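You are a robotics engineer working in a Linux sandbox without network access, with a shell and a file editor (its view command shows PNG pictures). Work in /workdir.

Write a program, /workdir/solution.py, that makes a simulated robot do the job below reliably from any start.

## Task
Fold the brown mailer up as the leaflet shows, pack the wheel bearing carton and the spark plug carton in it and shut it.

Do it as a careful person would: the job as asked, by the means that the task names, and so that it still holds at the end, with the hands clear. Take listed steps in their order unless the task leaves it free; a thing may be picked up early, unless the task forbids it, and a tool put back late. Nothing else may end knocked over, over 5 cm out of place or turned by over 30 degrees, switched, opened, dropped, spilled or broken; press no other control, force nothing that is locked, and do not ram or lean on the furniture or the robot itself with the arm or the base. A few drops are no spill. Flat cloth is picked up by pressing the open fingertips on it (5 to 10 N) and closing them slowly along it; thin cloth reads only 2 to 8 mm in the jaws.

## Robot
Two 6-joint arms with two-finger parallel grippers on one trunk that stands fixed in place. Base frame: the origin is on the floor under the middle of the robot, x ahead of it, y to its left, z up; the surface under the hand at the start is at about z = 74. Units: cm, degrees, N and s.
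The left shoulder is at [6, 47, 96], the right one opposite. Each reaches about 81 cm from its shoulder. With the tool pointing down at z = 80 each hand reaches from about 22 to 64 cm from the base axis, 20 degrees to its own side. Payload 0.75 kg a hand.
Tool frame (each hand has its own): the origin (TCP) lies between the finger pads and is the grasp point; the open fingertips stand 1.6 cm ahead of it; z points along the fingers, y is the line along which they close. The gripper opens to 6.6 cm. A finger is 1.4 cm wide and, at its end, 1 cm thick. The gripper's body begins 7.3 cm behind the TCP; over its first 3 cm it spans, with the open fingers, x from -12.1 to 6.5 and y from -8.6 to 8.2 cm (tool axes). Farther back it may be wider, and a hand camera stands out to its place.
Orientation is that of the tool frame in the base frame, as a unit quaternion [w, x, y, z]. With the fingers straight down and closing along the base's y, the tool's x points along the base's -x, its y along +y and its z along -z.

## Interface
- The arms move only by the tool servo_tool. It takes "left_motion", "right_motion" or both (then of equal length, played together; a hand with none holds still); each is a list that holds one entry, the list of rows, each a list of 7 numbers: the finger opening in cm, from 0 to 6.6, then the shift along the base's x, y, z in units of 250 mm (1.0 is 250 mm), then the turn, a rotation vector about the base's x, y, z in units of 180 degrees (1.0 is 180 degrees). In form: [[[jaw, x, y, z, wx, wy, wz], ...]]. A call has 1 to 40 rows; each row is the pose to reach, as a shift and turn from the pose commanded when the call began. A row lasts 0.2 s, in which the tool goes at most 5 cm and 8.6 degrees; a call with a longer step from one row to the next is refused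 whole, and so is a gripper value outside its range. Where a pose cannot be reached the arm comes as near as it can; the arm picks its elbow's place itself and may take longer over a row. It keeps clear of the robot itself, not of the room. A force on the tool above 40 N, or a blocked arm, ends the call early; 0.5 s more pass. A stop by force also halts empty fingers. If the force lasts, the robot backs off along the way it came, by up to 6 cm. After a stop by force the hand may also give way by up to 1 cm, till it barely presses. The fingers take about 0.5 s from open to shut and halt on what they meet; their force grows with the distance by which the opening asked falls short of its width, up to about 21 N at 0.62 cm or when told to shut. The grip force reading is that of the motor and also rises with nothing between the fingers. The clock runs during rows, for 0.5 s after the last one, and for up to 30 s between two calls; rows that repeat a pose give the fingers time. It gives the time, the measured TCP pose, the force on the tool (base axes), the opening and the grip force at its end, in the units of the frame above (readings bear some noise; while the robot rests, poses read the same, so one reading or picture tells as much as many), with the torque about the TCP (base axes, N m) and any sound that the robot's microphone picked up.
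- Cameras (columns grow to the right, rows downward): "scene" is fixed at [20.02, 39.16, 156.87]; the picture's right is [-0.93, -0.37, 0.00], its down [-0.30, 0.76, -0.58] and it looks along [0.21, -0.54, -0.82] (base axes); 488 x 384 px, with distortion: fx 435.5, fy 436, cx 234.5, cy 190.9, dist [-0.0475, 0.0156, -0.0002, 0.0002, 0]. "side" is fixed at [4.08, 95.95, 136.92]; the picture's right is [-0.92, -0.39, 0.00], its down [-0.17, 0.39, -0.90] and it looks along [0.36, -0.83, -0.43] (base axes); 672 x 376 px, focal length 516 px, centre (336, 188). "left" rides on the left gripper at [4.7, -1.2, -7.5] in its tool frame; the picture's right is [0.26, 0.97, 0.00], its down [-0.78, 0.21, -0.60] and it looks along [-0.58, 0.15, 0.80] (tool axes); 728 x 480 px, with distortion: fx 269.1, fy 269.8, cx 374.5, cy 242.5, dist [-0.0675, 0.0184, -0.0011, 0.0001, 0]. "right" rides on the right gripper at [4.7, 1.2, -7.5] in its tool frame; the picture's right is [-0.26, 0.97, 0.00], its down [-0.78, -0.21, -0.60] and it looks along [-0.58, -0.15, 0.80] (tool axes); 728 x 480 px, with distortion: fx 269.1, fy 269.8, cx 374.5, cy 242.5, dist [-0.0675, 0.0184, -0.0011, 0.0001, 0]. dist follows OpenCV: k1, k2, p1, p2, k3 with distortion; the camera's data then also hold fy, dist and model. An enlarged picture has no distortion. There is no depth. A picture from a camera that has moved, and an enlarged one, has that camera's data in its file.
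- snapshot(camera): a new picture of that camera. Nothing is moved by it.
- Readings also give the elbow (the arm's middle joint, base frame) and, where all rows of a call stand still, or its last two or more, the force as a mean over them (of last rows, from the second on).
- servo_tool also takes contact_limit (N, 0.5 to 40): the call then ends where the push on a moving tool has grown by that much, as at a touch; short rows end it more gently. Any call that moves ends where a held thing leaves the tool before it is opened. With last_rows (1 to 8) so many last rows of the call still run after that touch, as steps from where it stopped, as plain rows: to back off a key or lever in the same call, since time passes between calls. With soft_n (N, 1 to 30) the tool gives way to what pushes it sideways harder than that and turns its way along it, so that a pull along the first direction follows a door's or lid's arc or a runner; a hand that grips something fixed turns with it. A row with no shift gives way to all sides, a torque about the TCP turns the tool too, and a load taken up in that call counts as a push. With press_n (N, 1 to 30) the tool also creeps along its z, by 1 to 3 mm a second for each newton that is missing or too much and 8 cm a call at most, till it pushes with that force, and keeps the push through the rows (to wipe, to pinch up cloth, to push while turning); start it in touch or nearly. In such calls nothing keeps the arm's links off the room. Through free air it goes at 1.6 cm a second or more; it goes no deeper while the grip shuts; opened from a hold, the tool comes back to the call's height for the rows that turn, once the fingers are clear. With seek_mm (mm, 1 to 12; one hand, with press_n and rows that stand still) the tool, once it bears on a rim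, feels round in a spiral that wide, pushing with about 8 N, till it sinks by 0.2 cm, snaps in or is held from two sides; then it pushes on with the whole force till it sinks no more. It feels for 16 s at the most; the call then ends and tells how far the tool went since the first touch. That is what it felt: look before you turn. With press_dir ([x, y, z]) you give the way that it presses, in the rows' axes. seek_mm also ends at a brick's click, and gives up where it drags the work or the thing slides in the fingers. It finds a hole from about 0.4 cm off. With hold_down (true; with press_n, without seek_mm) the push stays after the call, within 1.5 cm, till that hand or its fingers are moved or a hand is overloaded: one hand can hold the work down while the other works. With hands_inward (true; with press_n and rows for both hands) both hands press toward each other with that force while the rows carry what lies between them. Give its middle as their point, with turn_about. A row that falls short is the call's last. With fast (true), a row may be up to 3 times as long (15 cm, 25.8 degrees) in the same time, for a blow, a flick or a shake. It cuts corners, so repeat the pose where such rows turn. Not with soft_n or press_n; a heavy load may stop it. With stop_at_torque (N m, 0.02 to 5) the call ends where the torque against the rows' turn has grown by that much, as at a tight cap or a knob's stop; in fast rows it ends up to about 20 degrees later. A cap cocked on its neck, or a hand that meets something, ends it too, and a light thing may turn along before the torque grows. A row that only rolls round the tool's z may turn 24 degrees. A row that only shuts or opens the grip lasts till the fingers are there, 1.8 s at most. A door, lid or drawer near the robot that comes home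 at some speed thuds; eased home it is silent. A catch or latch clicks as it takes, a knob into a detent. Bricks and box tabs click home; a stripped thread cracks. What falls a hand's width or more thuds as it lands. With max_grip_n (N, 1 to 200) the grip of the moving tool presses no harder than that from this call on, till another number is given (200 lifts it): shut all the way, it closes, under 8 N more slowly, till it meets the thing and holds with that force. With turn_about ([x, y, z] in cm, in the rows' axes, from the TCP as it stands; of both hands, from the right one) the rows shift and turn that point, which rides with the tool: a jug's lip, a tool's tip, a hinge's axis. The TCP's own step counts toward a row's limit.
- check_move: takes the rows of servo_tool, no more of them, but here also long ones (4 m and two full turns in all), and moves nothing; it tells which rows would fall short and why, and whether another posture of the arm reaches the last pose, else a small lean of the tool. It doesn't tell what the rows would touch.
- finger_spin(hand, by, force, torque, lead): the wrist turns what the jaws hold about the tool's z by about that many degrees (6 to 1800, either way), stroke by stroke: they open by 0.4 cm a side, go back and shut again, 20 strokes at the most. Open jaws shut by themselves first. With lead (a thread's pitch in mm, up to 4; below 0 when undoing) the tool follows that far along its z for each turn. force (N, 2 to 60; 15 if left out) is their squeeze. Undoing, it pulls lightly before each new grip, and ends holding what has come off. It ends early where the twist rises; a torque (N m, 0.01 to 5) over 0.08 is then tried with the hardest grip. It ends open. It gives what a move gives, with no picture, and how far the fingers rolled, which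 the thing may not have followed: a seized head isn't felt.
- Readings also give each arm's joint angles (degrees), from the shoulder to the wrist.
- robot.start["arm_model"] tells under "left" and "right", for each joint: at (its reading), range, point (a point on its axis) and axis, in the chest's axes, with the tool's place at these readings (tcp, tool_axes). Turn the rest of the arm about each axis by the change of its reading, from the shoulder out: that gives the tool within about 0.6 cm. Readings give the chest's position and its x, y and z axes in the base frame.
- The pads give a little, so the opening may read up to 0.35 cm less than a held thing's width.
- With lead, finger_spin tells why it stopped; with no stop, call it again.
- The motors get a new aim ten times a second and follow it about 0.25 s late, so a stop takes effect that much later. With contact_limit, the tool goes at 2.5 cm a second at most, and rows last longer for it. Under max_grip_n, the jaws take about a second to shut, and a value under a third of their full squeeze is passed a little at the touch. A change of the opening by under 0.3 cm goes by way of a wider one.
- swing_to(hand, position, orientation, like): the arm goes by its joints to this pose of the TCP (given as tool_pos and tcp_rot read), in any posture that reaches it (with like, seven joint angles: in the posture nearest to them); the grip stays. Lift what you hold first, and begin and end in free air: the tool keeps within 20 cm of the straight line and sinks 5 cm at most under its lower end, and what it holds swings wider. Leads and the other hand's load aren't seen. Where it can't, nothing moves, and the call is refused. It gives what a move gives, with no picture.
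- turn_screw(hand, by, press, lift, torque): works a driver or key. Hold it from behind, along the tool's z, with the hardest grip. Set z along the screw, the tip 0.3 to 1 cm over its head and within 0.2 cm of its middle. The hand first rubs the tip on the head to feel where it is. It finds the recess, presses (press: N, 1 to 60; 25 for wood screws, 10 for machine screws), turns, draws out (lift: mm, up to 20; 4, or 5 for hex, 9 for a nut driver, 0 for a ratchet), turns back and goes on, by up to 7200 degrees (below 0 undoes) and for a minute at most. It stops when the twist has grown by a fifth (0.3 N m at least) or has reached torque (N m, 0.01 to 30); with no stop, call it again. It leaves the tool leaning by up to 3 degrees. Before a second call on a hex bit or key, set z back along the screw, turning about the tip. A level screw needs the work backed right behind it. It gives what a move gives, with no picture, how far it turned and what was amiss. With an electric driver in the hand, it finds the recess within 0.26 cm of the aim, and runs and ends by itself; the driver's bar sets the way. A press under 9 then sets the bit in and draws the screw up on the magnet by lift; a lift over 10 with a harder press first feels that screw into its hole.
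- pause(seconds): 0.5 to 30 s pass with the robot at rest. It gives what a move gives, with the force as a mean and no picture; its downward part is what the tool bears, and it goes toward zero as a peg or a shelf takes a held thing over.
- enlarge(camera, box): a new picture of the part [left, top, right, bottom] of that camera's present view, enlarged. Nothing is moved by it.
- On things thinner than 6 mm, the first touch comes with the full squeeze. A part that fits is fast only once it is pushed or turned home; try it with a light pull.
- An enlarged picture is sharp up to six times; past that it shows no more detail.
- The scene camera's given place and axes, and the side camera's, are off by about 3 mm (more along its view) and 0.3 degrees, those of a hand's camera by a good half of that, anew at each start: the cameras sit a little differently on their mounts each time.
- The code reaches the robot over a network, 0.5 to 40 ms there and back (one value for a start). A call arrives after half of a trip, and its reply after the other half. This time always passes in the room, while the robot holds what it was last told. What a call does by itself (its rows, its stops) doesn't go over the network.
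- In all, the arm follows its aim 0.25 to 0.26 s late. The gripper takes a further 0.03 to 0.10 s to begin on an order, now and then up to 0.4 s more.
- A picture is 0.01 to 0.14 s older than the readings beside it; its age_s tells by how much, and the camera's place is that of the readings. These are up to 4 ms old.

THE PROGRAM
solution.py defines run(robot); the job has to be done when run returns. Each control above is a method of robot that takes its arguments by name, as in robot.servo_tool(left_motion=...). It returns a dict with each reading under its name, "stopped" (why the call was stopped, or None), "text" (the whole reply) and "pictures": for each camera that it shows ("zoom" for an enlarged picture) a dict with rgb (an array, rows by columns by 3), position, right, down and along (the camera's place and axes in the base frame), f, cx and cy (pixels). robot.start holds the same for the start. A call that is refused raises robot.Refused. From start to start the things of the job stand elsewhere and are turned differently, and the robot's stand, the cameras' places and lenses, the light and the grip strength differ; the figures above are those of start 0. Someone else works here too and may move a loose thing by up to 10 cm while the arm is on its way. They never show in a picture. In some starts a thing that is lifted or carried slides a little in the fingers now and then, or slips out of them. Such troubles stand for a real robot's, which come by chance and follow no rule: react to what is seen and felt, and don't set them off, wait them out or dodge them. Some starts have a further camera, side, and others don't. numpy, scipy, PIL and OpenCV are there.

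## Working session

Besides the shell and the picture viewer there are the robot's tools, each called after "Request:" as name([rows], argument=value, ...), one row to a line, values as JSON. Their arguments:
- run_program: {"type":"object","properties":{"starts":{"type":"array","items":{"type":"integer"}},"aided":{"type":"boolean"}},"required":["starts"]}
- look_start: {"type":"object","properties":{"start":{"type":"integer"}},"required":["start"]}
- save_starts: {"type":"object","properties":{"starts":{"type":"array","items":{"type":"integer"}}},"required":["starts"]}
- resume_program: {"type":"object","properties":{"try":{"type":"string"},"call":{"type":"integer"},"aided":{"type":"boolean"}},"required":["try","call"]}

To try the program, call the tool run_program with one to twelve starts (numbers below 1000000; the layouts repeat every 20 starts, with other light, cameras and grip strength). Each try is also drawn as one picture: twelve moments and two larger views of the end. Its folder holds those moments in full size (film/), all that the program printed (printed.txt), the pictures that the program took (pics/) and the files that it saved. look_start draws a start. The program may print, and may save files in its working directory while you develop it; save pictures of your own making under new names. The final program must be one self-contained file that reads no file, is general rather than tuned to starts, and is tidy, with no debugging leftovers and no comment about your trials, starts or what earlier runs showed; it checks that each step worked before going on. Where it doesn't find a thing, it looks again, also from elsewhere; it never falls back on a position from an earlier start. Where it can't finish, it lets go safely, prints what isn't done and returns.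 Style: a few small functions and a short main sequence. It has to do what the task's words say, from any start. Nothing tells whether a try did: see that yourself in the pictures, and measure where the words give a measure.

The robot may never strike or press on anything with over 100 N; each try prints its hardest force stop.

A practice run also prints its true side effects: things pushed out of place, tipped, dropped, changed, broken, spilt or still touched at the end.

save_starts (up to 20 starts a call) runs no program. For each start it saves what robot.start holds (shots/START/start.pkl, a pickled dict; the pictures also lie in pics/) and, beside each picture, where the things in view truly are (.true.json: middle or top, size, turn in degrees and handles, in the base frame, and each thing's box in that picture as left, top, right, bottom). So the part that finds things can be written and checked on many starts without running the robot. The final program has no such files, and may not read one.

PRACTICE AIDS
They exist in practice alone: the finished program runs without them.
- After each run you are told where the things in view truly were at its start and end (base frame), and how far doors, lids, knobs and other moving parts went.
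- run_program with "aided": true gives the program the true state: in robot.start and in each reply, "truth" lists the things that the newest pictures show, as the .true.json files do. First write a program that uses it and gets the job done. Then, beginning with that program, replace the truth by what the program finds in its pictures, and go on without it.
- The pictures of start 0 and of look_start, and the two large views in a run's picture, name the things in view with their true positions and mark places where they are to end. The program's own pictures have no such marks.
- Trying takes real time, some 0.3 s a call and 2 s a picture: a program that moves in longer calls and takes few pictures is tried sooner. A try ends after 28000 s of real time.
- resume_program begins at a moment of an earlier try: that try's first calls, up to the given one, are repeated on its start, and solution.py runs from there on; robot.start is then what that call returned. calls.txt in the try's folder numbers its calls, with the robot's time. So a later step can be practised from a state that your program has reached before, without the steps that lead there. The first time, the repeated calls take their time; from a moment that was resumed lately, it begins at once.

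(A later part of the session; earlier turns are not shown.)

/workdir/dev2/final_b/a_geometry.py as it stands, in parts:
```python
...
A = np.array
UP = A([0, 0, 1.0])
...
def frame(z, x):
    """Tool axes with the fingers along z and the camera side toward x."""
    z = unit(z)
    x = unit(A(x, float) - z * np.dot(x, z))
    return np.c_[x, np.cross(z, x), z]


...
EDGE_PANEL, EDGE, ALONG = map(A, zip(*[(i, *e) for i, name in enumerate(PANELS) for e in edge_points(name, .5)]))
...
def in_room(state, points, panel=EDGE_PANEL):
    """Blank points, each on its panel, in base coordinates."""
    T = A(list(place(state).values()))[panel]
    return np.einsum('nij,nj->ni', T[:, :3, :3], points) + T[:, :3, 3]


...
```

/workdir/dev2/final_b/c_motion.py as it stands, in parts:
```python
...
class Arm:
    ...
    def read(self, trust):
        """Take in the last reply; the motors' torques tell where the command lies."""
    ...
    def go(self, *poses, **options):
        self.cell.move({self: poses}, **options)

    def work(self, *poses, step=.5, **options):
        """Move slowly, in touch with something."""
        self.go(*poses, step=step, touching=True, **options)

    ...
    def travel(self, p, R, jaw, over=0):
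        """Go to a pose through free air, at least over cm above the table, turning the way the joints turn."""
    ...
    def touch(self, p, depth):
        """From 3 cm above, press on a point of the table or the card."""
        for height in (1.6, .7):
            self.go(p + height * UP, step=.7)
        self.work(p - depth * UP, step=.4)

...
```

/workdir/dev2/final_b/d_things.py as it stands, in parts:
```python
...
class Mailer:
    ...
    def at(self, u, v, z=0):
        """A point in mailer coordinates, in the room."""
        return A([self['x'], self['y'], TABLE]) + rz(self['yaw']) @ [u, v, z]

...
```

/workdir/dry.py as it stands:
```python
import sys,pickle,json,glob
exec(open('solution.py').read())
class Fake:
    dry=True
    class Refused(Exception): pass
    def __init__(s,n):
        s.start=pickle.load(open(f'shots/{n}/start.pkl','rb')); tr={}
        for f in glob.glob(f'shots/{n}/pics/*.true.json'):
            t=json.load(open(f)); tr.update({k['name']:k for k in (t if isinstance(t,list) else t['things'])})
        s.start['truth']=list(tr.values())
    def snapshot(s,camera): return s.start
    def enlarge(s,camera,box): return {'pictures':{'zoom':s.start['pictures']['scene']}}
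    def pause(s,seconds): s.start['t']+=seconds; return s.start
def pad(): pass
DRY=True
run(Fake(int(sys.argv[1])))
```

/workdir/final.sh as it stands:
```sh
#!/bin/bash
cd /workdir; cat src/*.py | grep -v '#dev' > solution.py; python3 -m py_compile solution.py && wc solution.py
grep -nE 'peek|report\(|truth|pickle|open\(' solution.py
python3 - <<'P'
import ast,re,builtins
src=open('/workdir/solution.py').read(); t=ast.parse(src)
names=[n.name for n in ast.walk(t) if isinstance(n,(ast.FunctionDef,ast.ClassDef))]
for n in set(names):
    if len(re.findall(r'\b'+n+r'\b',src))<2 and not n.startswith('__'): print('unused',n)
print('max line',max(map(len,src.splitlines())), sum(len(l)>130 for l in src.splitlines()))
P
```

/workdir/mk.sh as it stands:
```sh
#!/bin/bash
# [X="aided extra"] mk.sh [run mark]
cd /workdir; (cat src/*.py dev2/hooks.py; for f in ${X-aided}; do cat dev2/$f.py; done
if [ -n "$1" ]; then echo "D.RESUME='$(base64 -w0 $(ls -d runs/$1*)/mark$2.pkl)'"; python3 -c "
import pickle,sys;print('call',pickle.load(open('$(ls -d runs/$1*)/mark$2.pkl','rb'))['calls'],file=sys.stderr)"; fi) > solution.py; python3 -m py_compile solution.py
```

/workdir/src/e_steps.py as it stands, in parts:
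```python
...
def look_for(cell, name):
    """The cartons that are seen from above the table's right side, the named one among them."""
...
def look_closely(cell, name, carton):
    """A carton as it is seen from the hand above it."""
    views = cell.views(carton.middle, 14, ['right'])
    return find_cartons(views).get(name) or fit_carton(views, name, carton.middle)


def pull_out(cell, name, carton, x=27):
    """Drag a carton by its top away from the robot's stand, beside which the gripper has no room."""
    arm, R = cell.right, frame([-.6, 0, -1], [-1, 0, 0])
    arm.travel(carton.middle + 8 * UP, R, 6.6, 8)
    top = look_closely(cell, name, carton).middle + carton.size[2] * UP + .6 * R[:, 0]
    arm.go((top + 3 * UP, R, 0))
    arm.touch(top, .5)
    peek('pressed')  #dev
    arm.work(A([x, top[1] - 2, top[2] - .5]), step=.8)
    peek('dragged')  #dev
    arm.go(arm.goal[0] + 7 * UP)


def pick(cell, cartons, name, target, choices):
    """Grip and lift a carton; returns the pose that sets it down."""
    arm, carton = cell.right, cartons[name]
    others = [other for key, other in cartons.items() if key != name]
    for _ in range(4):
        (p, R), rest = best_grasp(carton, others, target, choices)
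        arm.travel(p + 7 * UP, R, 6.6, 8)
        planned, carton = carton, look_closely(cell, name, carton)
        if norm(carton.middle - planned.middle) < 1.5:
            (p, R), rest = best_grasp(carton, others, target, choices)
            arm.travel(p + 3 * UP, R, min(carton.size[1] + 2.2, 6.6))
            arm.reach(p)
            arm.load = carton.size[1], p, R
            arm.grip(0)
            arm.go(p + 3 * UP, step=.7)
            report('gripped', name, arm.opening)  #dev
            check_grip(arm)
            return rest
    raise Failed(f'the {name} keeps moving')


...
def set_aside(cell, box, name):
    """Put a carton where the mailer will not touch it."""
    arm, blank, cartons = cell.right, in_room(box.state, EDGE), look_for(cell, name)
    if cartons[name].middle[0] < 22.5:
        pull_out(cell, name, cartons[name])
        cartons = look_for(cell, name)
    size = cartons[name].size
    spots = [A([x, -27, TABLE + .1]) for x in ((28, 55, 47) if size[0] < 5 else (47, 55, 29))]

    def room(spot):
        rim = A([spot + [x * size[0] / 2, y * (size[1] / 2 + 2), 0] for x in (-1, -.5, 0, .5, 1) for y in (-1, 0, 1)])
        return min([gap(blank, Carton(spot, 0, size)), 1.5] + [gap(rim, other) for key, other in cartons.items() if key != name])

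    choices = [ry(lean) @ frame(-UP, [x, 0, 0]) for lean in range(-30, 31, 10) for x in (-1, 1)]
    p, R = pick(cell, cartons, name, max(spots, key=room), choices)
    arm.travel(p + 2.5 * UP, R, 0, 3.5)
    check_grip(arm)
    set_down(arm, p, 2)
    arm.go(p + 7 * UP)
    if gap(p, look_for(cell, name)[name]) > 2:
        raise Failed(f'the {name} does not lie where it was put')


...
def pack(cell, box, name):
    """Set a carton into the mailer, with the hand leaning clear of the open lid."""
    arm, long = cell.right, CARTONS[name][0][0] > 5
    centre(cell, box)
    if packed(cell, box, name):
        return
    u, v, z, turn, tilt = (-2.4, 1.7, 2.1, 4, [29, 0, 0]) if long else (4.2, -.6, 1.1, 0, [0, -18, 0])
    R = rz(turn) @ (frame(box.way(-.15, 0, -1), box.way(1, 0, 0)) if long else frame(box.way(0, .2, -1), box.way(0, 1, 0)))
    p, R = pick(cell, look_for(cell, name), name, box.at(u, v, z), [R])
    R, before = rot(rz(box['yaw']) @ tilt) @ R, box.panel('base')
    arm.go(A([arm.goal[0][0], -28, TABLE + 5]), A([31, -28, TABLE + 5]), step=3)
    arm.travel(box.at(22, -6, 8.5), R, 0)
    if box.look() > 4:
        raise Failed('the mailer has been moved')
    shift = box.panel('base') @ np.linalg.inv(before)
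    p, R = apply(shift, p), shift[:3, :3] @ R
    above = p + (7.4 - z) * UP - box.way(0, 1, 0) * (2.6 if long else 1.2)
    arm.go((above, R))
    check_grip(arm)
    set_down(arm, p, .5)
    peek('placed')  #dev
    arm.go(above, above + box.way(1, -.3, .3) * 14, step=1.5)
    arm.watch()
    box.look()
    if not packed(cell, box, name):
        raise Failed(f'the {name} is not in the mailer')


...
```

```bash
cd /workdir && python3 - <<'EOF'
p='src/e_steps.py'; s=open(p).read()
a=s.index('def pull_out('); b=s.index('def pick(')
s=s[:a]+'''def locate(cell, name):
    """Look for a carton; where the robot's stand leaves no room to grip it, first drag it away by its top."""
    arm, cartons, R = cell.right, look_for(cell, name), frame([-.6, 0, -1], [-1, 0, 0])
    if cartons[name].middle[0] > 23.8:
        return cartons
    arm.travel(cartons[name].middle + 8 * UP, R, 6.6, 8)
    carton = look_closely(cell, name, cartons[name])
    top = carton.middle + carton.size[2] * UP + .6 * R[:, 0]
    arm.go((top + 3 * UP, R, 0))
    arm.touch(top, .5)
    arm.work(A([27.5, top[1] - 2, top[2] - .5]), step=.8)
    arm.go(arm.goal[0] + 7 * UP)
    return look_for(cell, name)


'''+s[b:]
s=s.replace('''    if cartons[name].middle[0] < 22.5:
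        pull_out(cell, name, cartons[name])
        cartons = look_for(cell, name)
''','')
s=s.replace("in_room(box.state, EDGE), look_for(cell, name)","in_room(box.state, EDGE), locate(cell, name)")
s=s.replace("pick(cell, look_for(cell, name), name, box.at(u, v, z), [R])","pick(cell, locate(cell, name), name, box.at(u, v, z), [R])")
open(p,'w').write(s)
EOF
diff dev2/final_b/e_steps.py src/e_steps.py; sed -n '/^def raise_back/,$p' src/e_steps.py | tail -n +14
```

```text
62a63,83
> def look_closely(cell, name, carton):
>     """A carton as it is seen from the hand above it."""
>     views = cell.views(carton.middle, 14, ['right'])
>     return find_cartons(views).get(name) or fit_carton(views, name, carton.middle)
> 
> 
> def locate(cell, name):
>     """Look for a carton; where the robot's stand leaves no room to grip it, first drag it away by its top."""
>     arm, cartons, R = cell.right, look_for(cell, name), frame([-.6, 0, -1], [-1, 0, 0])
>     if cartons[name].middle[0] > 23.8:
>         return cartons
>     arm.travel(cartons[name].middle + 8 * UP, R, 6.6, 8)
>     carton = look_closely(cell, name, cartons[name])
>     top = carton.middle + carton.size[2] * UP + .6 * R[:, 0]
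>     arm.go((top + 3 * UP, R, 0))
>     arm.touch(top, .5)
>     arm.work(A([27.5, top[1] - 2, top[2] - .5]), step=.8)
>     arm.go(arm.goal[0] + 7 * UP)
>     return look_for(cell, name)
> 
> 
70,71c91
<         views, planned = cell.views(p, 14, ['right']), carton
<         carton = find_cartons(views).get(name) or fit_carton(views, name, planned.middle)
---
>         planned, carton = carton, look_closely(cell, name, carton)
99c119
<     arm, blank, cartons = cell.right, in_room(box.state, EDGE), look_for(cell, name)
---
>     arm, blank, cartons = cell.right, in_room(box.state, EDGE), locate(cell, name)
132c152
<     p, R = pick(cell, look_for(cell, name), name, box.at(u, v, z), [R])
---
>     p, R = pick(cell, locate(cell, name), name, box.at(u, v, z), [R])
    hold(left, box, -1.5, -.5, .8, frame(box.way(.2, .3, -1), box.way(.4, 1, 0)), 10)
    take_handle(arm, box)
    arm.work(*[swung(angle, .2) for angle in np.r_[box['back'] + 5:100:5, 100]], swung(100, 0), step=2)
    left.go(left.goal[0] + box.way(-.2, -.2, 1) * 7, box.at(-22, -4, 14))
    left.watch()
    arm.work(*[swung(angle, 0) for angle in range(105, 141, 5)], step=2)
    box.look({'back': 134, 'lid': 7, 'right wing': -11})
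    box.require('back', 120)
    p, R, _ = pressed(box['back'])
    left.turn_aside(R, 0)
    left.go(box.at(-22, 9, 9), p + box.way(0, 1, .6) * 4, step=3)
    left.go(p, step=.7)
    left.work(pressed(140), pressed(148), step=.4)
    peek('both')  #dev
    arm.withdraw(6, 4)
    left.work(pressed(154), pressed(159), step=.4)
    peek('pressed')  #dev
    cell.wait(30)
    left.work(*[pressed(angle) for angle in (150, 135, 120, 105, 90, 80)], step=.6)
    left.go(box.at(-6, 8.5, 6.5), box.at(-22, 9, 10))
    for arm in cell.arm.values():
        arm.watch()
    box.look({'back': 90, 'lid': 0, 'right wing': 0})
    box.require('back', 82, 102)


# The standing mailer

def release(cell, box):
    """Let go of the front wall."""
    if box.holder:
        arm, box.holder = cell.arm[box.holder], 0
        arm.work(arm.goal[0] + .5 * UP)
        arm.withdraw(5)
        arm.watch()
        box.look()


def clamp(cell, box, s):
    """Hold the mailer by its front wall with the hand of side s, where the other hand can work on it."""
    def pose(front):
        R = rot(box.way(1, 0, 0) * tilt) @ frame(box.way(-.53 * s, 0, -.85), box.way(-s, 0, 0))
        return apply(box.panel('front', front=front), [5 * s, -8.7, 0]), R

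    if box.holder == s:
        return
    release(cell, box)
    arm, tilt = cell.arm[s], 7 if min(box['left top'], box['right top']) > 70 else 3
    arm.turn_aside(pose(90)[1], 3)
    for _ in range(3):
        p, R = pose(box['front'])
        arm.travel(p - 4 * R[:, 2], R, 3, 10)
        if box.look() < 1:
            break
    arm.reach(*pose(box['front']))
    arm.work((None, None, 0), pose(90 - tilt), step=2)
    box.holder, home, turn = s, A([37.5, -1.5 - 2.5 * s, TABLE]), rz(HEADING - box['yaw'])
    p, R = arm.goal
    arm.work((home + turn @ (p - box.at(0, 0)), turn @ R), step=.7, turn=3)
    arm.work(arm.goal[0] - .7 * UP)
    if box.look({'x': home[0], 'y': home[1], 'yaw': HEADING, 'front': 90 - tilt}) > 1.5:
        raise Failed('the front wall is not in the fingers')


def centre(cell, box):
    """Leave the mailer standing free before the robot."""
    if norm(box.at(0, 0) - [37.5, 0, TABLE]) > 3 or abs(wrap(box['yaw'] - HEADING)) > 8:
        release(cell, box)
        clamp(cell, box, -1)
    release(cell, box)


def ear_is_in(cell, box, s, f):
    """Whether an ear stands square, seen from the waiting hand."""
    ear = EARS[s, f]
    if ear_stands_out(cell.view(HAND[s]), box.state, ear):
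        box.state[ear] = min(box[ear], 45)
    return box[ear] > 70


def fold_ear(cell, box, s, f):
    """Push the front (f = -1) or back ear of a side round with a fingertip, far enough to stay square."""
    def pose(angle):
        lean, radius, z = (np.interp(angle, (30, 110), ends) for ends in ((0, 22), (3.1, 2.2), (1.9, 2.8)))
        R, (c, n) = frame(rz(-s * lean) @ box.way(-s, 0, -np.interp(angle, (0, 70), (1, .76))), -UP), cs(angle)
        behind = box.way(s * n, f * c, 0)
        return box.at(s * (8.34 + radius * c), f * (4.6 - radius * n), z) + behind * (bulge(R, behind) + .03), R, 0

    clamp(cell, box, -s)
    arm, (p, R, _), top = cell.arm[s], pose(-30), 149 + 4 * f
    p = p + box.way(0, 1, 0) * 1.4 * (f > 0)    # the back wall leans outward
    arm.turn_aside(R, 0)
    arm.travel(p + box.way(s, 0, 1) * 6, R, 0, 8)
    arm.go(p, step=1.5)
    arm.work(*[pose(angle) for angle in (*range(-10, top, 20), top)], step=.6)
    peek('ear')  #dev
    cell.wait(15)
    arm.go(pose(120), pose(85), (box.at(s * 16, 0, 7), pose(100)[1]))
    arm.watch()
    box.look({EARS[s, f]: 90})
    if not ear_is_in(cell, box, s, f):
        raise Failed(f'the {EARS[s, f]} has sprung back')


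def raise_side(cell, box, s):
    """Lift the mailer a little, slip a finger under a side wall and bend it up."""
    def under(angle, radius):
        return scoop(box.at(s * 8.58, -2), box.way(s, 0, 0), frame(-UP, box.way(0, -1, 0)), angle, radius, 30, jaw)

    outer, top, inner = (f'{HAND[s]} {name}' for name in ('outer', 'top', 'inner'))
    clamp(cell, box, -s)
    kinked = box[top] + box[inner] > 30    # as happens when the front ear keeps the wall down
    for f in (1, -1):
        if box[outer] < 30 and (kinked and f < 0 or not ear_is_in(cell, box, s, f)):
            fold_ear(cell, box, s, f)
    arm, holder, jaw = cell.arm[s], cell.arm[-s], 0 if kinked else 5
    low, (p, R, _) = holder.goal[0], under(3.3, 14)
    arm.turn_aside(R, jaw)
    arm.travel(p + 3 * UP, R, jaw, 9)
    cell.move({holder: [low + 2.7 * UP], arm: [p]}, step=.7, touching=True)
    arm.work(under(4, 11.1))
    cell.move({holder: [low], arm: [under(12, 10.6)]}, step=.5, touching=True)
    arm.work(*[under(*way) for way in ((25, 9.8), (35, 9.2), (50, 8.5), (65, 8), (85, 7.7))], step=.55)
    cell.wait(10)
    arm.go(*[under(*way) for way in ((70, 8), (45, 9), (30, 13.5), (40, 18))])
    arm.watch()
    box.look({outer: 46})
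    box.require(outer, 30)


def astride(box, s, u, height, jaw, **angles):
    """The pose astride a side of the lid: its front finger at u and height before the lid's inner face."""
    T = box.panel('lid', **angles)
    return apply(T, [s * u, 15.2, height - jaw / 2]), T[:3, :3] @ frame([-.906 * s, -.423, 0], [0, -1, 0]), jaw


def straighten(cell, box, s):
    """Push the back wall upright: if it leans, its ears stand in the way of the side walls' tops."""
    arm = cell.arm[s]
    for _ in range(3):
        p, R, _ = astride(box, s, 10.5, -3.5, 0)
        arm.turn_aside(R, 0)
        arm.travel(p + box.way(s, 0, 0) * 7, R, 0, 12)
        arm.go(p, step=1.5)
        arm.work(astride(box, s, 10.5, -.6, 0, back=92, lid=0))
        peek('pushed')  #dev
        cell.wait(3)
        arm.work((p, R), step=.25)
        peek('released')  #dev
        arm.go(p + box.way(s, 0, 0) * 7)
        arm.watch()
        box.look({'back': 87})
        if box['back'] > 84:
            return


def side_pose(box, s, u, z, tilt, jaw):
    """The pose over a side wall with the inner finger's pad at u and z."""
    c, n = cs(tilt)
    R = rot(box.way(1, 0, 0) * 12) @ frame(box.way(-s * n, 0, -c), box.way(0, 1, 0))
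    return box.at(s * u, -1.5, z) + box.way(s * c, 0, -n) * jaw / 2, R, jaw


def latch(cell, box, s):
    """Pinch the doubled side wall and draw it down until its tab clicks home."""
    arm, pose, clicks = cell.arm[s], partial(side_pose, box, s), cell.clicks
    for force, depth in ((12, .6), (20, .2)):
        arm.work(*[pose(8.33, 2.4, 0, 0)] * 3, max_grip_n=200)
        with suppress(Failed):
            arm.work(*[pose(8.33, 2.4, 0, 0)] * 2, pose(8.33, depth, 0, 0), step=.3, max_grip_n=force)
        peek(f'down {force}')  #dev
        if cell.clicks > clicks:
            break
        arm.work(pose(7.2, 1, 0, 1.5), pose(7.2, 2.4, 0, 1.5))
    arm.go(pose(7, 2, 0, 3), pose(7, 8.5, 0, 3), max_grip_n=200)
    return cell.clicks > clicks


def press_top(cell, box, s):
    """Press on the top of a side wall until its tab clicks home."""
    arm, clicks = cell.arm[s], cell.clicks
    for v in (.5, -2):
        p, R = box.at(s * 8.33, v, 6.1), rot(box.way(1, 0, 0) * 22) @ frame(-UP, box.way(0, 1, 0))
        arm.go((p + 2.5 * UP, R, 0), (p + 2.5 * UP, R, 0), p + .7 * UP)
        arm.work(p - 1.3 * UP, step=.3)
        peek('top pressed')  #dev
        arm.go(p + 2.5 * UP)
        if cell.clicks > clicks:
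            return


def side_way(box, s):
    """The side_pose points that lead to the pinch, for a wall that is closed, half rolled or still straight."""
    outer, top, inner = (box[f'{HAND[s]} {name}'] for name in ('outer', 'top', 'inner'))
    if outer > 75 and top + inner > 60:
        way = [(4.25, 9, 0, 5.5), (4.25, 4.5, 0, 5.5)]
    elif top + inner > 60:
        way = [(11, 7.2, 20, 6.6), (8, 7, 23, 6.6), (6.3, 6.9, 26, 6.6), (4.8, 6.8, 26, 4.5), (4.4, 5.4, 15, 4.5)]
    else:
        way = [(19, 6, 15, 0), (15, 6, 17, 0), (11.5, 7.7, 20, 0), (8.5, 8.5, 22, 0), (7, 8.7, 24, 1.5),
               (6.3, 8.4, 25, 3), (5.4, 7.6, 26, 4.5), (4.8, 6.8, 26, 4.5), (4.4, 5.4, 15, 4.5)]
    return way + [(4.25, 4, 0, 4.5), (4.75, 3.4, 0, 4), (5.25, 3, 0, 3.5), (5.75, 2.6, 0, 3), (6.25, 2.4, 0, 2.5),
                  (7.2, 2.4, 0, 1.5)]


def roll_side(cell, box, s):
    """Fold a side wall's top and inner wall over the ears, and latch them."""
    outer, top, inner, wing = (f'{HAND[s]} {name}' for name in ('outer', 'top', 'inner', 'wing'))
    arm, clicks = cell.arm[s], box.clicks_before.setdefault(s, cell.clicks)
    if cell.clicks == clicks or box[outer] < 80:
        clamp(cell, box, -s)
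        straighten(cell, box, s)
        (p, R, jaw), *way = (side_pose(box, s, *point) for point in side_way(box, s))
        arm.turn_aside(R, jaw)
        arm.travel(p + box.way(s, 0, 1) * 4, R, jaw, 12)
        peek('before')  #dev
        arm.go(p, step=1.5)
        arm.work(*way, step=.55)
        if not latch(cell, box, s):
            press_top(cell, box, s)
        arm.go(box.at(s * 18, -5, 12))
        arm.watch()
    box.look({outer: 90, top: 90, inner: 90, 'back': 84, wing: box[wing]})
    box.require(outer, 80)
    if cell.clicks == clicks:
        raise Failed('the tab has not clicked home')


def fold_tuck(cell, box, s):
    """Pinch the tuck flap and bend it toward the mailer."""
    def pose(angle, jaw=0):
        T = box.panel('tuck', tuck=angle)
        return apply(T, [s * 4.6, 22, 0]), T[:3, :3] @ frame([-.927 * s, -.375, 0], [0, 1, 0]), jaw

    clamp(cell, box, -s)
    arm, (p, R, _) = cell.arm[s], pose(box['tuck'])
    arm.turn_aside(R, 4)
    arm.travel(p - 6 * R[:, 2] + box.way(s, 0, 0) * 6, R, 4, 16)
    arm.go(p - 6 * R[:, 2])
    arm.reach(p)
    arm.grip(0)
    arm.work(*[pose(angle) for angle in (*np.r_[box['tuck'] + 10:100:10], 100, 85, 70, 55)], step=.7)
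    arm.withdraw(7)
    arm.watch()
    box.look({'tuck': 50})
    box.require('tuck', 35)


def fold_wing(cell, box, s):
    """Push a wing round and squeeze it against the lid, far enough to stay square."""
    clamp(cell, box, -s)
    arm, pose, wing = cell.arm[s], partial(astride, box, s), f'{HAND[s]} wing'
    upright = partial(pose, back=88, lid=2)
    p, R, _ = pose(12, -3.5, 1)
    arm.turn_aside(R, 1)
    arm.travel(p + box.way(s, 0, 0) * 6, R, 1, 12)
    arm.go(p, step=1.5)
    way = [(11.6, -.5, 2), (11, 1.2, 4), (9.8, 2.4, 5.5), (8.3, 3, 6), (6.5, 3.1, 5), (5, 3, 3.8), (2.6, 2.9, 3.2),
           (2.2, 2.3, 2.4), (2.2, 2.3, 2.4)]
    arm.work(*[upright(*point) for point in way], step=.6)
    peek('squeezed')  #dev
    cell.wait(15)
    arm.go(*[upright(2.6, height, height + .4) for height in (3, 3.8, 4.6, 5.4, 6.2)], upright(16, 6.2, 6.6), step=1)
    arm.watch()
    box.look({wing: 90})
    box.require(wing, 82)


def on_tuck(box, lid, tuck, jaw=3.9):
    """The pose with the front finger on the tuck flap and the rear one over the lid; lid counts from upright."""
    T, lean = box.panel('tuck', lid=lid + 90 - box['back'], tuck=tuck), rot(box.way(1, 0, 0) * np.interp(lid, (40, 65), (0, 16)))
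    R = lean @ frame(box.way(.4, 0, -1), box.way(-1, 0, 0))
    pad = apply(T, [0, 22.45, 0]) - T[:3, 2] * (THICK / 2 + .6 * abs(T[:3, 2] @ R[:, 0]))
    return pad + lean @ box.way(0, 1, 0) * jaw / 2, R, jaw


def on_lid(box, lid, jaw=6.6, tilt=0):
    """The pose with the rear finger on the middle of the lid; a tilt lowers the front one before the front wall."""
    p = apply(box.panel('lid', lid=lid + 90 - box['back']), [0, 15.05, -THICK / 2])
    lean = rot(box.way(1, 0, 0) * max(tilt, np.interp(jaw, (3.9, 5.7), (16, 0))))
    return p + .25 * UP - lean @ box.way(0, 1, 0) * jaw / 2, lean @ frame(box.way(.4, 0, -1), box.way(-1, 0, 0)), jaw


def tuck_in(cell, box):
    """Bring the lid down with the tuck flap curled behind the front wall; the other hand keeps the mailer from sliding."""
    centre(cell, box)
    left, right, rest = cell.left, cell.right, box['back'] + box['lid'] - 90
    p, R, jaw = on_tuck(box, rest, 45)
    left.turn_aside(R, jaw)
    left.travel(p + 2.5 * UP, R, jaw, 22)
    left.work(*[on_tuck(box, max(lid, rest), tuck) for lid, tuck in ((0, 60), (2, 75), (8, 85), (20, 90), (32, 94))])
    box.look({'lid': 125 - box['back'], 'tuck': 90})
    box.require('lid', 22)
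    box.require('tuck', 77)
    p, R, _ = against(box.panel('back'), .5, 8.8, frame(box.way(-.7, -.25, -.67), box.way(0, 1, 0)) @ rz(-35))
    right.turn_aside(R, 0)
    right.travel(p + box.way(1, .6, .6) * 7, R, 0, 12)
    right.go(p + box.way(0, 1, 0) * 1.2, p, step=.7)
    left.work(*[on_tuck(box, *way) for way in ((36, 99), (41, 106), (46, 112), (53, 118), (60, 119), (66, 116))], step=.4)
    peek('curled')  #dev
    left.work(*[on_lid(box, *way) for way in np.linspace((73, 3.9), (83, 6.6), 7)], step=.3)
    peek('83')  #dev
    right.go(p + box.way(0, 1, 0), p + box.way(1, .6, .6) * 7, step=1)
    right.watch()


def over_lid(cell, box, tilt=0):
    """Bring the left hand over the lowered lid."""
    p, R, jaw = on_lid(box, box['back'] + box['lid'] - 90, tilt=tilt)
    cell.left.turn_aside(R, jaw)
    cell.left.travel(p + 2 * UP, R, jaw, 12)


def press_lid(cell, box, poses):
    """Press on the lid for a while, then see that it stays shut with the hands clear."""
    cell.left.work(*poses, step=.3)
    peek('pressed')  #dev
    cell.wait(20)
    cell.left.withdraw(5, min(cell.left.jaw + .8, 6.6))
    cell.left.watch()
    peek('free')  #dev
    cell.wait(5)
    box.look({'front': 86, 'lid': 90, 'tuck': 90})
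    box.require('lid', 82)
    box.require('tuck', 65)


def shut(cell, box):
    """Tuck the flap in and press the lid home."""
    (tuck_in if box['lid'] < 45 else over_lid)(cell, box)
    press_lid(cell, box, [on_lid(box, 90), on_lid(box, 96)])


def square_front(cell, box):
    """Push the front wall upright with one finger, while the other holds the mailer down."""
    over_lid(cell, box, 18)
    press_lid(cell, box, [on_lid(box, 100, jaw, 18) for jaw in np.linspace(6.6, 4.4, 6)])
    box.require('front', 84)
```

```bash
cd /workdir && ./mk.sh && python3 dev2/dry.py 11 2>&1 | grep -v '^\s*$' | tail -4; ./final.sh && mkdir -p dev2/final_c && cp src/*.py dev2/final_c/ && cp solution.py dev2/final_c/solution.txt
```

```text
===== 20 square_front[] call 0 t997
   !! withdraw:719<press_lid:1519 l f:front 0.4@1/5
The mailer is packed and shut.
looks 52 t 1035.2000000000007
 1581  9943 72019 solution.py
unused run
max line 129 0
```

Request:
run_program(starts=[110,111,112,113,114,115,116,117,118,119])

```text
start 110: the program ran to its end; ended at 1274 s after 706 calls; force stops 0; side effects: none; picture: runs/067_start110/film.png
truly, at the start (base frame, cm): brown mailer middle [36.8, 2.5, 74.1], turned 112.0 degrees; wheel bearing carton middle [51.7, -25.5, 74.8], turned 101.0 degrees; brown mailer inside top [36.4, 2.4, 74.2], turned 112.0 degrees; spark plug carton middle [45.1, -29.8, 75.0], turned -110.0 degrees; brown mailer right outer wall middle [32.4, 13.2, 74.1], turned to -0.0 degrees (shut 90.0, open 0.0); brown mailer back wall middle [29.8, -0.3, 74.1], turned to -0.0 degrees (shut 90.0, open 0.0); brown mailer front wall middle [43.7, 5.3, 74.1], turned to 0.0 degrees (shut 90.0, open 0.0); brown mailer right back ear middle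 [26.1, 9.3, 74.1], turned to 0.0 degrees (shut 90.0, open 0.0); brown mailer right front ear middle [39.7, 14.9, 74.1], turned to -0.0 degrees (shut 90.0, open 0.0); brown mailer right wall top middle [31.2, 16.2, 74.1], turned to -0.0 degrees (shut 90.0, open 0.0); brown mailer left inner wall middle [43.5, -14.0, 74.1], turned to -0.0 degrees (shut 90.0, open 0.0); brown mailer right inner wall middle [30.1, 19.0, 74.1], turned to -0.0 degrees (shut 90.0, open 0.0); brown mailer left wall top middle [42.3, -11.1, 74.1], turned to -0.0 degrees (shut 90.0, open 0.0); brown mailer lid middle [22.9, -3.1, 74.1], turned to -0.0 degrees (shut 90.0, open 0.0); brown mailer right lid wing middle [19.1, 6.1, 74.1], turned to 0.0 degrees (shut 90.0, open 0.0); brown mailer left back ear middle [33.8, -9.8, 74.1], turned to 0.0 degrees (shut 90.0, open 0.0)
truly, at the end (base frame, cm): brown mailer middle [38.5, 1.5, 74.1], turned -90.0 degrees; wheel bearing carton middle [38.1, -2.9, 75.0], turned -89.0 degrees; brown mailer inside top [38.9, 1.5, 74.2], turned -90.0 degrees; spark plug carton middle [40.6, 4.0, 75.2], turned -84.0 degrees; brown mailer left wall top middle [38.5, 9.8, 80.0], turned to 91.3 degrees (shut 90.0, open 0.0); brown mailer right wall top middle [38.5, -6.9, 80.0], turned to 88.7 degrees (shut 90.0, open 0.0); brown mailer left outer wall middle [38.5, 10.1, 77.1], turned to 89.5 degrees (shut 90.0, open 0.0); brown mailer left lid wing middle [38.5, 9.1, 77.6], turned to 91.8 degrees (shut 90.0, open 0.0); brown mailer left front ear middle [35.8, 9.8, 76.9], turned to 89.4 degrees (shut 90.0, open 0.0); brown mailer left inner wall middle [38.5, 9.6, 77.1], turned to 88.0 degrees (shut 90.0, open 0.0); brown mailer left back ear middle [41.0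, 9.8, 76.8], turned to 89.4 degrees (shut 90.0, open 0.0); brown mailer right outer wall middle [38.5, -7.1, 77.1], turned to 89.5 degrees (shut 90.0, open 0.0); brown mailer right front ear middle [35.9, -6.9, 76.9], turned to 89.4 degrees (shut 90.0, open 0.0); brown mailer right lid wing middle [38.6, -6.2, 77.6], turned to 92.9 degrees (shut 90.0, open 0.0); brown mailer right inner wall middle [38.5, -6.6, 77.1], turned to 90.6 degrees (shut 90.0, open 0.0); brown mailer right back ear middle [41.1, -6.9, 76.8], turned to 89.4 degrees (shut 90.0, open 0.0)
truly, parts that move: brown mailer right outer wall turns from 90 (shut) to 0 (open) degrees: -0 at the start, -2.1 to 90.2 on the way, 89.5 at the end; brown mailer back wall turns from 90 (shut) to 0 (open) degrees: -0 at the start, -0.7 to 151.4 on the way, 91.1 at the end; brown mailer front wall turns from 90 (shut) to 0 (open) degrees: 0 at the start, 0 to 141.2 on the way, 89.2 at the end; brown mailer right back ear turns from 90 (shut) to 0 (open) degrees: 0 at the start, -12.2 to 135.2 on the way, 89.4 at the end; brown mailer right front ear turns from 90 (shut) to 0 (open) degrees: -0 at the start, -4.7 to 138.2 on the way, 89.4 at the end; brown mailer right wall top turns from 90 (shut) to 0 (open) degrees: -0 at the start, -0.1 to 91.9 on the way, 88.7 at the end; brown mailer left inner wall turns from 90 (shut) to 0 (open) degrees: -0 at the start, -0 to 107.8 on the way, 88 at the end; brown mailer right inner wall turns from 90 (shut) to 0 (open) degrees: -0 at the start, -0.1 to 108.9 on the way, 90.6 at the end
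The mailer is packed and shut.

start 111: the program ran to its end; ended at 1297 s after 720 calls; force stops 0; side effects: none; picture: runs/067_start111/film.png
truly, at the start (base frame, cm): brown mailer middle [33.5, 6.5, 74.1], turned -157.0 degrees; wheel bearing carton middle [52.8, -19.2, 74.8], turned -123.0 degrees; brown mailer inside top [33.6, 6.1, 74.2], turned -157.0 degrees; spark plug carton middle [22.8, -23.7, 75.0], turned -111.0 degrees; brown mailer tuck flap middle [42.2, -13.8, 74.1], turned to -0.0 degrees (shut 90.0, open 0.0); brown mailer front wall middle [30.5, 13.4, 74.1], turned to 0.0 degrees (shut 90.0, open 0.0); brown mailer right lid wing middle [30.3, -11.2, 74.1], turned to 0.0 degrees (shut 90.0, open 0.0); brown mailer left front ear middle [40.0, 17.3, 74.1], turned to -0.0 degrees (shut 90.0, open 0.0); brown mailer left outer wall middle [44.1, 11.1, 74.1], turned to -0.0 degrees (shut 90.0, open 0.0); brown mailer lid middle [39.4, -7.3, 74.1], turned to -0.0 degrees (shut 90.0, open 0.0); brown mailer back wall middle [36.4, -0.4, 74.1], turned to -0.0 degrees (shut 90.0, open 0.0); brown mailer right front ear middle [21.1, 9.2, 74.1], turned to -0.0 degrees (shut 90.0, open 0.0); brown mailer left back ear middle [45.8, 3.8, 74.1], turned to 0.0 degrees (shut 90.0, open 0.0); brown mailer left wall top middle [47.0, 12.3, 74.1], turned to -0.0 degrees (shut 90.0, open 0.0); brown mailer right outer wall middle [22.8, 2.0, 74.1], turned to -0.0 degrees (shut 90.0, open 0.0); brown mailer right back ear middle [26.9, -4.3, 74.1], turned to 0.0 degrees (shut 90.0, open 0.0)
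truly, at the end (base frame, cm): brown mailer middle [37.1, 1.2, 74.1], turned -89.0 degrees; wheel bearing carton middle [36.6, -3.2, 75.0], turned -87.0 degrees; brown mailer inside top [37.5, 1.2, 74.2], turned -89.0 degrees; spark plug carton middle [39.3, 3.4, 75.2], turned -83.0 degrees; brown mailer left wall top middle [37.0, 9.6, 80.0], turned to 89.1 degrees (shut 90.0, open 0.0); brown mailer right wall top middle [37.3, -7.2, 80.0], turned to 86.9 degrees (shut 90.0, open 0.0); brown mailer left outer wall middle [37.0, 9.8, 77.1], turned to 89.5 degrees (shut 90.0, open 0.0); brown mailer left lid wing middle [37.0, 8.8, 77.6], turned to 92.6 degrees (shut 90.0, open 0.0); brown mailer left inner wall middle [37.0, 9.3, 77.1], turned to 90.2 degrees (shut 90.0, open 0.0); brown mailer left front ear middle [34.3, 9.5, 76.9], turned to 89.4 degrees (shut 90.0, open 0.0); brown mailer left back ear middle [39.5, 9.6, 76.8], turned to 89.4 degrees (shut 90.0, open 0.0); brown mailer right outer wall middle [37.3, -7.4, 77.1], turned to 89.5 degrees (shut 90.0, open 0.0); brown mailer right front ear middle [34.6, -7.2, 76.9], turned to 89.4 degrees (shut 90.0, open 0.0); brown mailer right lid wing middle [37.3, -6.4, 77.6], turned to 92.9 degrees (shut 90.0, open 0.0); brown mailer right inner wall middle [37.3, -6.9, 77.2], turned to 92.4 degrees (shut 90.0, open 0.0); brown mailer right back ear middle [39.8, -7.1, 76.8], turned to 89.4 degrees (shut 90.0, open 0.0)
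truly, parts that move: brown mailer tuck flap turns from 90 (shut) to 0 (open) degrees: -0 at the start, -1.1 to 118.3 on the way, 88 at the end; brown mailer front wall turns from 90 (shut) to 0 (open) degrees: 0 at the start, 0 to 142.1 on the way, 89.2 at the end; brown mailer right lid wing turns from 90 (shut) to 0 (open) degrees: 0 at the start, -12.9 to 157 on the way, 92.9 at the end; brown mailer left front ear turns from 90 (shut) to 0 (open) degrees: -0 at the start, -4.6 to 145.1 on the way, 89.4 at the end; brown mailer left outer wall turns from 90 (shut) to 0 (open) degrees: -0 at the start, -1.3 to 89.9 on the way, 89.5 at the end; brown mailer lid turns from 90 (shut) to 0 (open) degrees: -0 at the start, -1.9 to 91.6 on the way, 91.6 at the end; brown mailer back wall turns from 90 (shut) to 0 (open) degrees: -0 at the start, -0.5 to 152.6 on the way, 91.1 at the end; brown mailer right front ear turns from 90 (shut) to 0 (open) degrees: -0 at the start, -5.5 to 148 on the way, 89.4 at the end
set aside wheel bearing carton: the carton is not in the fingers
The mailer is packed and shut.

start 112: the program ran to its end; ended at 1166 s after 626 calls; force stops 0; side effects: none; picture: runs/067_start112/film.png
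truly, at the start (base frame, cm): brown mailer middle [33.4, 6.1, 74.1], turned -133.0 degrees; wheel bearing carton middle [47.1, -28.4, 74.8], turned -30.0 degrees; brown mailer inside top [33.7, 5.8, 74.2], turned -133.0 degrees; spark plug carton middle [28.2, -21.7, 75.0], turned 159.0 degrees; brown mailer front wall middle [27.9, 11.2, 74.1], turned to 0.0 degrees (shut 90.0, open 0.0); brown mailer left front ear middle [35.0, 18.7, 74.1], turned to -0.0 degrees (shut 90.0, open 0.0); brown mailer left outer wall middle [41.2, 14.6, 74.1], turned to -0.0 degrees (shut 90.0, open 0.0); brown mailer left wall top middle [43.4, 16.9, 74.1], turned to -0.0 degrees (shut 90.0, open 0.0); brown mailer back wall middle [39.0, 1.0, 74.1], turned to -0.0 degrees (shut 90.0, open 0.0); brown mailer left back ear middle [45.8, 8.7, 74.1], turned to 0.0 degrees (shut 90.0, open 0.0); brown mailer left inner wall middle [45.5, 19.2, 74.1], turned to -0.0 degrees (shut 90.0, open 0.0); brown mailer right front ear middle [21.0, 3.5, 74.1], turned to -0.0 degrees (shut 90.0, open 0.0); brown mailer right outer wall middle [25.6, -2.4, 74.1], turned to -0.0 degrees (shut 90.0, open 0.0); brown mailer right back ear middle [31.8, -6.5, 74.1], turned to 0.0 degrees (shut 90.0, open 0.0); brown mailer lid middle [44.4, -4.1, 74.1], turned to -0.0 degrees (shut 90.0, open 0.0); brown mailer right wall top middle [23.4, -4.8, 74.1], turned to -0.0 degrees (shut 90.0, open 0.0)
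truly, at the end (base frame, cm): brown mailer middle [37.7, 0.9, 74.1], turned -89.0 degrees; wheel bearing carton middle [37.4, -3.4, 75.0], turned 89.0 degrees; brown mailer inside top [38.1, 0.9, 74.2], turned -89.0 degrees; spark plug carton middle [39.9, 3.4, 75.2], turned -89.0 degrees; brown mailer left wall top middle [37.5, 9.2, 80.0], turned to 88.0 degrees (shut 90.0, open 0.0); brown mailer right wall top middle [37.9, -7.5, 80.0], turned to 86.7 degrees (shut 90.0, open 0.0); brown mailer left outer wall middle [37.5, 9.5, 77.1], turned to 89.5 degrees (shut 90.0, open 0.0); brown mailer left lid wing middle [37.6, 8.6, 77.6], turned to 91.0 degrees (shut 90.0, open 0.0); brown mailer left front ear middle [34.9, 9.2, 76.9], turned to 89.4 degrees (shut 90.0, open 0.0); brown mailer left inner wall middle [37.5, 9.0, 77.1], turned to 91.3 degrees (shut 90.0, open 0.0); brown mailer left back ear middle [40.1, 9.3, 76.8], turned to 89.4 degrees (shut 90.0, open 0.0); brown mailer right outer wall middle [37.9, -7.7, 77.1], turned to 89.5 degrees (shut 90.0, open 0.0); brown mailer right front ear middle [35.2, -7.6, 76.9], turned to 89.4 degrees (shut 90.0, open 0.0); brown mailer right lid wing middle [37.9, -6.8, 77.6], turned to 92.7 degrees (shut 90.0, open 0.0); brown mailer right inner wall middle [37.9, -7.2, 77.2], turned to 92.5 degrees (shut 90.0, open 0.0); brown mailer right back ear middle [40.5, -7.4, 76.8], turned to 89.4 degrees (shut 90.0, open 0.0)
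truly, parts that move: brown mailer front wall turns from 90 (shut) to 0 (open) degrees: 0 at the start, 0 to 141.7 on the way, 89.2 at the end; brown mailer left front ear turns from 90 (shut) to 0 (open) degrees: -0 at the start, -4.1 to 141.6 on the way, 89.4 at the end; brown mailer left outer wall turns from 90 (shut) to 0 (open) degrees: -0 at the start, -1.3 to 90.3 on the way, 89.5 at the end; brown mailer left wall top turns from 90 (shut) to 0 (open) degrees: -0 at the start, -0 to 97.1 on the way, 88 at the end; brown mailer back wall turns from 90 (shut) to 0 (open) degrees: -0 at the start, -0.6 to 152.6 on the way, 91.1 at the end; brown mailer left back ear turns from 90 (shut) to 0 (open) degrees: 0 at the start, -27.5 to 138.2 on the way, 89.4 at the end; brown mailer left inner wall turns from 90 (shut) to 0 (open) degrees: -0 at the start, -0 to 107.4 on the way, 91.3 at the end; brown mailer right front ear turns from 90 (shut) to 0 (open) degrees: -0 at the start, -5.2 to 145.2 on the way, 89.4 at the end
The mailer is packed and shut.

start 113: the program ran to its end; ended at 1154 s after 621 calls; force stops 0; side effects: none; picture: runs/067_start113/film.png
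truly, at the start (base frame, cm): brown mailer middle [36.0, 2.7, 74.1], turned -107.0 degrees; wheel bearing carton middle [29.5, -20.9, 74.8], turned -135.0 degrees; brown mailer inside top [36.3, 2.6, 74.2], turned -107.0 degrees; spark plug carton middle [46.1, -25.8, 75.0], turned 113.0 degrees; brown mailer front wall middle [28.8, 4.9, 74.1], turned to 0.0 degrees (shut 90.0, open 0.0); brown mailer right inner wall middle [30.8, -14.4, 74.1], turned to -0.0 degrees (shut 90.0, open 0.0); brown mailer left outer wall middle [39.3, 13.7, 74.1], turned to -0.0 degrees (shut 90.0, open 0.0); brown mailer left front ear middle [31.9, 14.7, 74.1], turned to -0.0 degrees (shut 90.0, open 0.0); brown mailer right wall top middle [31.7, -11.4, 74.1], turned to -0.0 degrees (shut 90.0, open 0.0); brown mailer left wall top middle [40.2, 16.8, 74.1], turned to -0.0 degrees (shut 90.0, open 0.0); brown mailer back wall middle [43.2, 0.5, 74.1], turned to -0.0 degrees (shut 90.0, open 0.0); brown mailer left back ear middle [46.0, 10.4, 74.1], turned to 0.0 degrees (shut 90.0, open 0.0); brown mailer right back ear middle [40.0, -9.3, 74.1], turned to 0.0 degrees (shut 90.0, open 0.0); brown mailer right lid wing middle [47.5, -11.2, 74.1], turned to 0.0 degrees (shut 90.0, open 0.0); brown mailer left inner wall middle [41.1, 19.8, 74.1], turned to -0.0 degrees (shut 90.0, open 0.0); brown mailer right outer wall middle [32.6, -8.4, 74.1], turned to -0.0 degrees (shut 90.0, open 0.0)
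truly, at the end (base frame, cm): brown mailer middle [38.4, 0.7, 74.1], turned -89.0 degrees; wheel bearing carton middle [37.7, -3.7, 75.0], turned 2.0 degrees; brown mailer inside top [38.8, 0.7, 74.2], turned -89.0 degrees; spark plug carton middle [40.4, 3.1, 75.2], turned 96.0 degrees; brown mailer left wall top middle [38.2, 9.1, 80.0], turned to 90.1 degrees (shut 90.0, open 0.0); brown mailer right wall top middle [38.6, -7.7, 80.0], turned to 88.9 degrees (shut 90.0, open 0.0); brown mailer left outer wall middle [38.2, 9.3, 77.1], turned to 89.5 degrees (shut 90.0, open 0.0); brown mailer left lid wing middle [38.3, 8.3, 77.6], turned to 93.6 degrees (shut 90.0, open 0.0); brown mailer left front ear middle [35.6, 9.0, 76.9], turned to 89.4 degrees (shut 90.0, open 0.0); brown mailer left inner wall middle [38.2, 8.8, 77.1], turned to 89.2 degrees (shut 90.0, open 0.0); brown mailer left back ear middle [40.8, 9.1, 76.8], turned to 89.4 degrees (shut 90.0, open 0.0); brown mailer right outer wall middle [38.6, -7.9, 77.1], turned to 89.5 degrees (shut 90.0, open 0.0); brown mailer right front ear middle [36.0, -7.7, 76.9], turned to 89.4 degrees (shut 90.0, open 0.0); brown mailer right lid wing middle [38.7, -6.9, 77.6], turned to 93.0 degrees (shut 90.0, open 0.0); brown mailer right inner wall middle [38.6, -7.4, 77.1], turned to 90.4 degrees (shut 90.0, open 0.0); brown mailer right back ear middle [41.2, -7.6, 76.8], turned to 89.4 degrees (shut 90.0, open 0.0)
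truly, parts that move: brown mailer front wall turns from 90 (shut) to 0 (open) degrees: 0 at the start, 0 to 141.9 on the way, 89.2 at the end; brown mailer right inner wall turns from 90 (shut) to 0 (open) degrees: -0 at the start, -0 to 107.9 on the way, 90.4 at the end; brown mailer left outer wall turns from 90 (shut) to 0 (open) degrees: -0 at the start, -1.3 to 90.4 on the way, 89.5 at the end; brown mailer left front ear turns from 90 (shut) to 0 (open) degrees: -0 at the start, -4.3 to 141.7 on the way, 89.4 at the end; brown mailer right wall top turns from 90 (shut) to 0 (open) degrees: -0 at the start, -0.5 to 103.2 on the way, 88.9 at the end; brown mailer left wall top turns from 90 (shut) to 0 (open) degrees: -0 at the start, -0 to 103.8 on the way, 90.1 at the end; brown mailer back wall turns from 90 (shut) to 0 (open) degrees: -0 at the start, -0.6 to 151.7 on the way, 91.1 at the end; brown mailer left back ear turns from 90 (shut) to 0 (open) degrees: 0 at the start, -27 to 138.1 on the way, 89.4 at the end
The mailer is packed and shut.

start 114: the program ran to its end; ended at 1197 s after 620 calls; force stops 0; side effects: none; picture: runs/067_start114/film.png
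truly, at the start (base frame, cm): brown mailer middle [33.1, 4.8, 74.1], turned -128.0 degrees; wheel bearing carton middle [49.6, -16.5, 74.9], turned -70.0 degrees; brown mailer inside top [33.4, 4.5, 74.2], turned -128.0 degrees; spark plug carton middle [40.9, -24.7, 75.0], turned 162.0 degrees; brown mailer back wall middle [39.0, 0.1, 74.1], turned to -0.0 degrees (shut 90.0, open 0.0); brown mailer front wall middle [27.2, 9.4, 74.1], turned to -0.0 degrees (shut 90.0, open 0.0); brown mailer left outer wall middle [40.3, 13.8, 74.1], turned to -0.0 degrees (shut 90.0, open 0.0); brown mailer right lid wing middle [38.7, -12.3, 74.1], turned to 0.0 degrees (shut 90.0, open 0.0); brown mailer left back ear middle [45.3, 8.3, 74.1], turned to 0.0 degrees (shut 90.0, open 0.0); brown mailer left front ear middle [33.8, 17.4, 74.1], turned to -0.0 degrees (shut 90.0, open 0.0); brown mailer left wall top middle [42.3, 16.3, 74.1], turned to -0.0 degrees (shut 90.0, open 0.0); brown mailer right outer wall middle [25.9, -4.3, 74.1], turned to 0.0 degrees (shut 90.0, open 0.0); brown mailer right back ear middle [32.5, -7.9, 74.1], turned to 0.0 degrees (shut 90.0, open 0.0); brown mailer lid middle [44.9, -4.6, 74.1], turned to 0.0 degrees (shut 90.0, open 0.0); brown mailer right front ear middle [20.9, 1.3, 74.1], turned to 0.0 degrees (shut 90.0, open 0.0); brown mailer left inner wall middle [44.2, 18.7, 74.1], turned to -0.0 degrees (shut 90.0, open 0.0)
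truly, at the end (base frame, cm): brown mailer middle [38.1, 1.1, 74.1], turned -89.0 degrees; wheel bearing carton middle [37.5, -3.5, 75.0], turned 93.0 degrees; brown mailer inside top [38.5, 1.1, 74.2], turned -89.0 degrees; spark plug carton middle [40.1, 3.4, 75.2], turned -85.0 degrees; brown mailer left wall top middle [38.0, 9.4, 80.0], turned to 89.7 degrees (shut 90.0, open 0.0); brown mailer right wall top middle [38.2, -7.3, 80.0], turned to 87.4 degrees (shut 90.0, open 0.0); brown mailer left outer wall middle [38.0, 9.7, 77.1], turned to 89.5 degrees (shut 90.0, open 0.0); brown mailer left lid wing middle [38.1, 8.7, 77.6], turned to 92.7 degrees (shut 90.0, open 0.0); brown mailer left front ear middle [35.4, 9.4, 76.9], turned to 89.4 degrees (shut 90.0, open 0.0); brown mailer left inner wall middle [38.0, 9.2, 77.1], turned to 89.6 degrees (shut 90.0, open 0.0); brown mailer left back ear middle [40.6, 9.5, 76.8], turned to 89.4 degrees (shut 90.0, open 0.0); brown mailer right outer wall middle [38.3, -7.5, 77.1], turned to 89.5 degrees (shut 90.0, open 0.0); brown mailer right front ear middle [35.6, -7.3, 76.9], turned to 89.4 degrees (shut 90.0, open 0.0); brown mailer right lid wing middle [38.3, -6.6, 77.6], turned to 91.3 degrees (shut 90.0, open 0.0); brown mailer right inner wall middle [38.2, -7.0, 77.1], turned to 91.9 degrees (shut 90.0, open 0.0); brown mailer right back ear middle [40.8, -7.3, 76.8], turned to 89.4 degrees (shut 90.0, open 0.0)
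truly, parts that move: brown mailer back wall turns from 90 (shut) to 0 (open) degrees: -0 at the start, -0.6 to 151.3 on the way, 91.1 at the end; brown mailer front wall turns from 90 (shut) to 0 (open) degrees: -0 at the start, -0 to 141.6 on the way, 89.2 at the end; brown mailer left outer wall turns from 90 (shut) to 0 (open) degrees: -0 at the start, -1.3 to 90.4 on the way, 89.5 at the end; brown mailer right lid wing turns from 90 (shut) to 0 (open) degrees: 0 at the start, -12.4 to 155.8 on the way, 91.3 at the end; brown mailer left back ear turns from 90 (shut) to 0 (open) degrees: 0 at the start, -25.8 to 144.2 on the way, 89.4 at the end; brown mailer left front ear turns from 90 (shut) to 0 (open) degrees: -0 at the start, -4 to 142.3 on the way, 89.4 at the end; brown mailer left wall top turns from 90 (shut) to 0 (open) degrees: -0 at the start, -0 to 103.6 on the way, 89.7 at the end; brown mailer right outer wall turns from 90 (shut) to 0 (open) degrees: 0 at the start, -0.9 to 90.2 on the way, 89.5 at the end
The mailer is packed and shut.

start 115: the program ran to its end; ended at 1193 s after 649 calls; force stops 0; side effects: none; picture: runs/067_start115/film.png
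truly, at the start (base frame, cm): brown mailer middle [36.1, -6.1, 74.1], turned -117.0 degrees; wheel bearing carton middle [37.3, -27.7, 74.8], turned -66.0 degrees; brown mailer inside top [36.5, -6.3, 74.2], turned -117.0 degrees; spark plug carton middle [24.8, -29.2, 75.0], turned 75.0 degrees; brown mailer left front ear middle [34.2, 6.5, 74.1], turned to -0.0 degrees (shut 90.0, open 0.0); brown mailer front wall middle [29.4, -2.7, 74.1], turned to 0.0 degrees (shut 90.0, open 0.0); brown mailer left outer wall middle [41.4, 4.2, 74.1], turned to -0.0 degrees (shut 90.0, open 0.0); brown mailer left wall top middle [42.8, 7.1, 74.1], turned to -0.0 degrees (shut 90.0, open 0.0); brown mailer left back ear middle [47.4, -0.2, 74.1], turned to 0.0 degrees (shut 90.0, open 0.0); brown mailer back wall middle [42.9, -9.5, 74.1], turned to -0.0 degrees (shut 90.0, open 0.0); brown mailer left inner wall middle [44.2, 9.8, 74.1], turned to -0.0 degrees (shut 90.0, open 0.0); brown mailer right front ear middle [24.9, -12.0, 74.1], turned to -0.0 degrees (shut 90.0, open 0.0); brown mailer right outer wall middle [30.9, -16.4, 74.1], turned to -0.0 degrees (shut 90.0, open 0.0); brown mailer left lid wing middle [54.0, -4.0, 74.1], turned to 0.0 degrees (shut 90.0, open 0.0); brown mailer right back ear middle [38.0, -18.6, 74.1], turned to 0.0 degrees (shut 90.0, open 0.0); brown mailer lid middle [49.5, -12.9, 74.1], turned to -0.0 degrees (shut 90.0, open 0.0)
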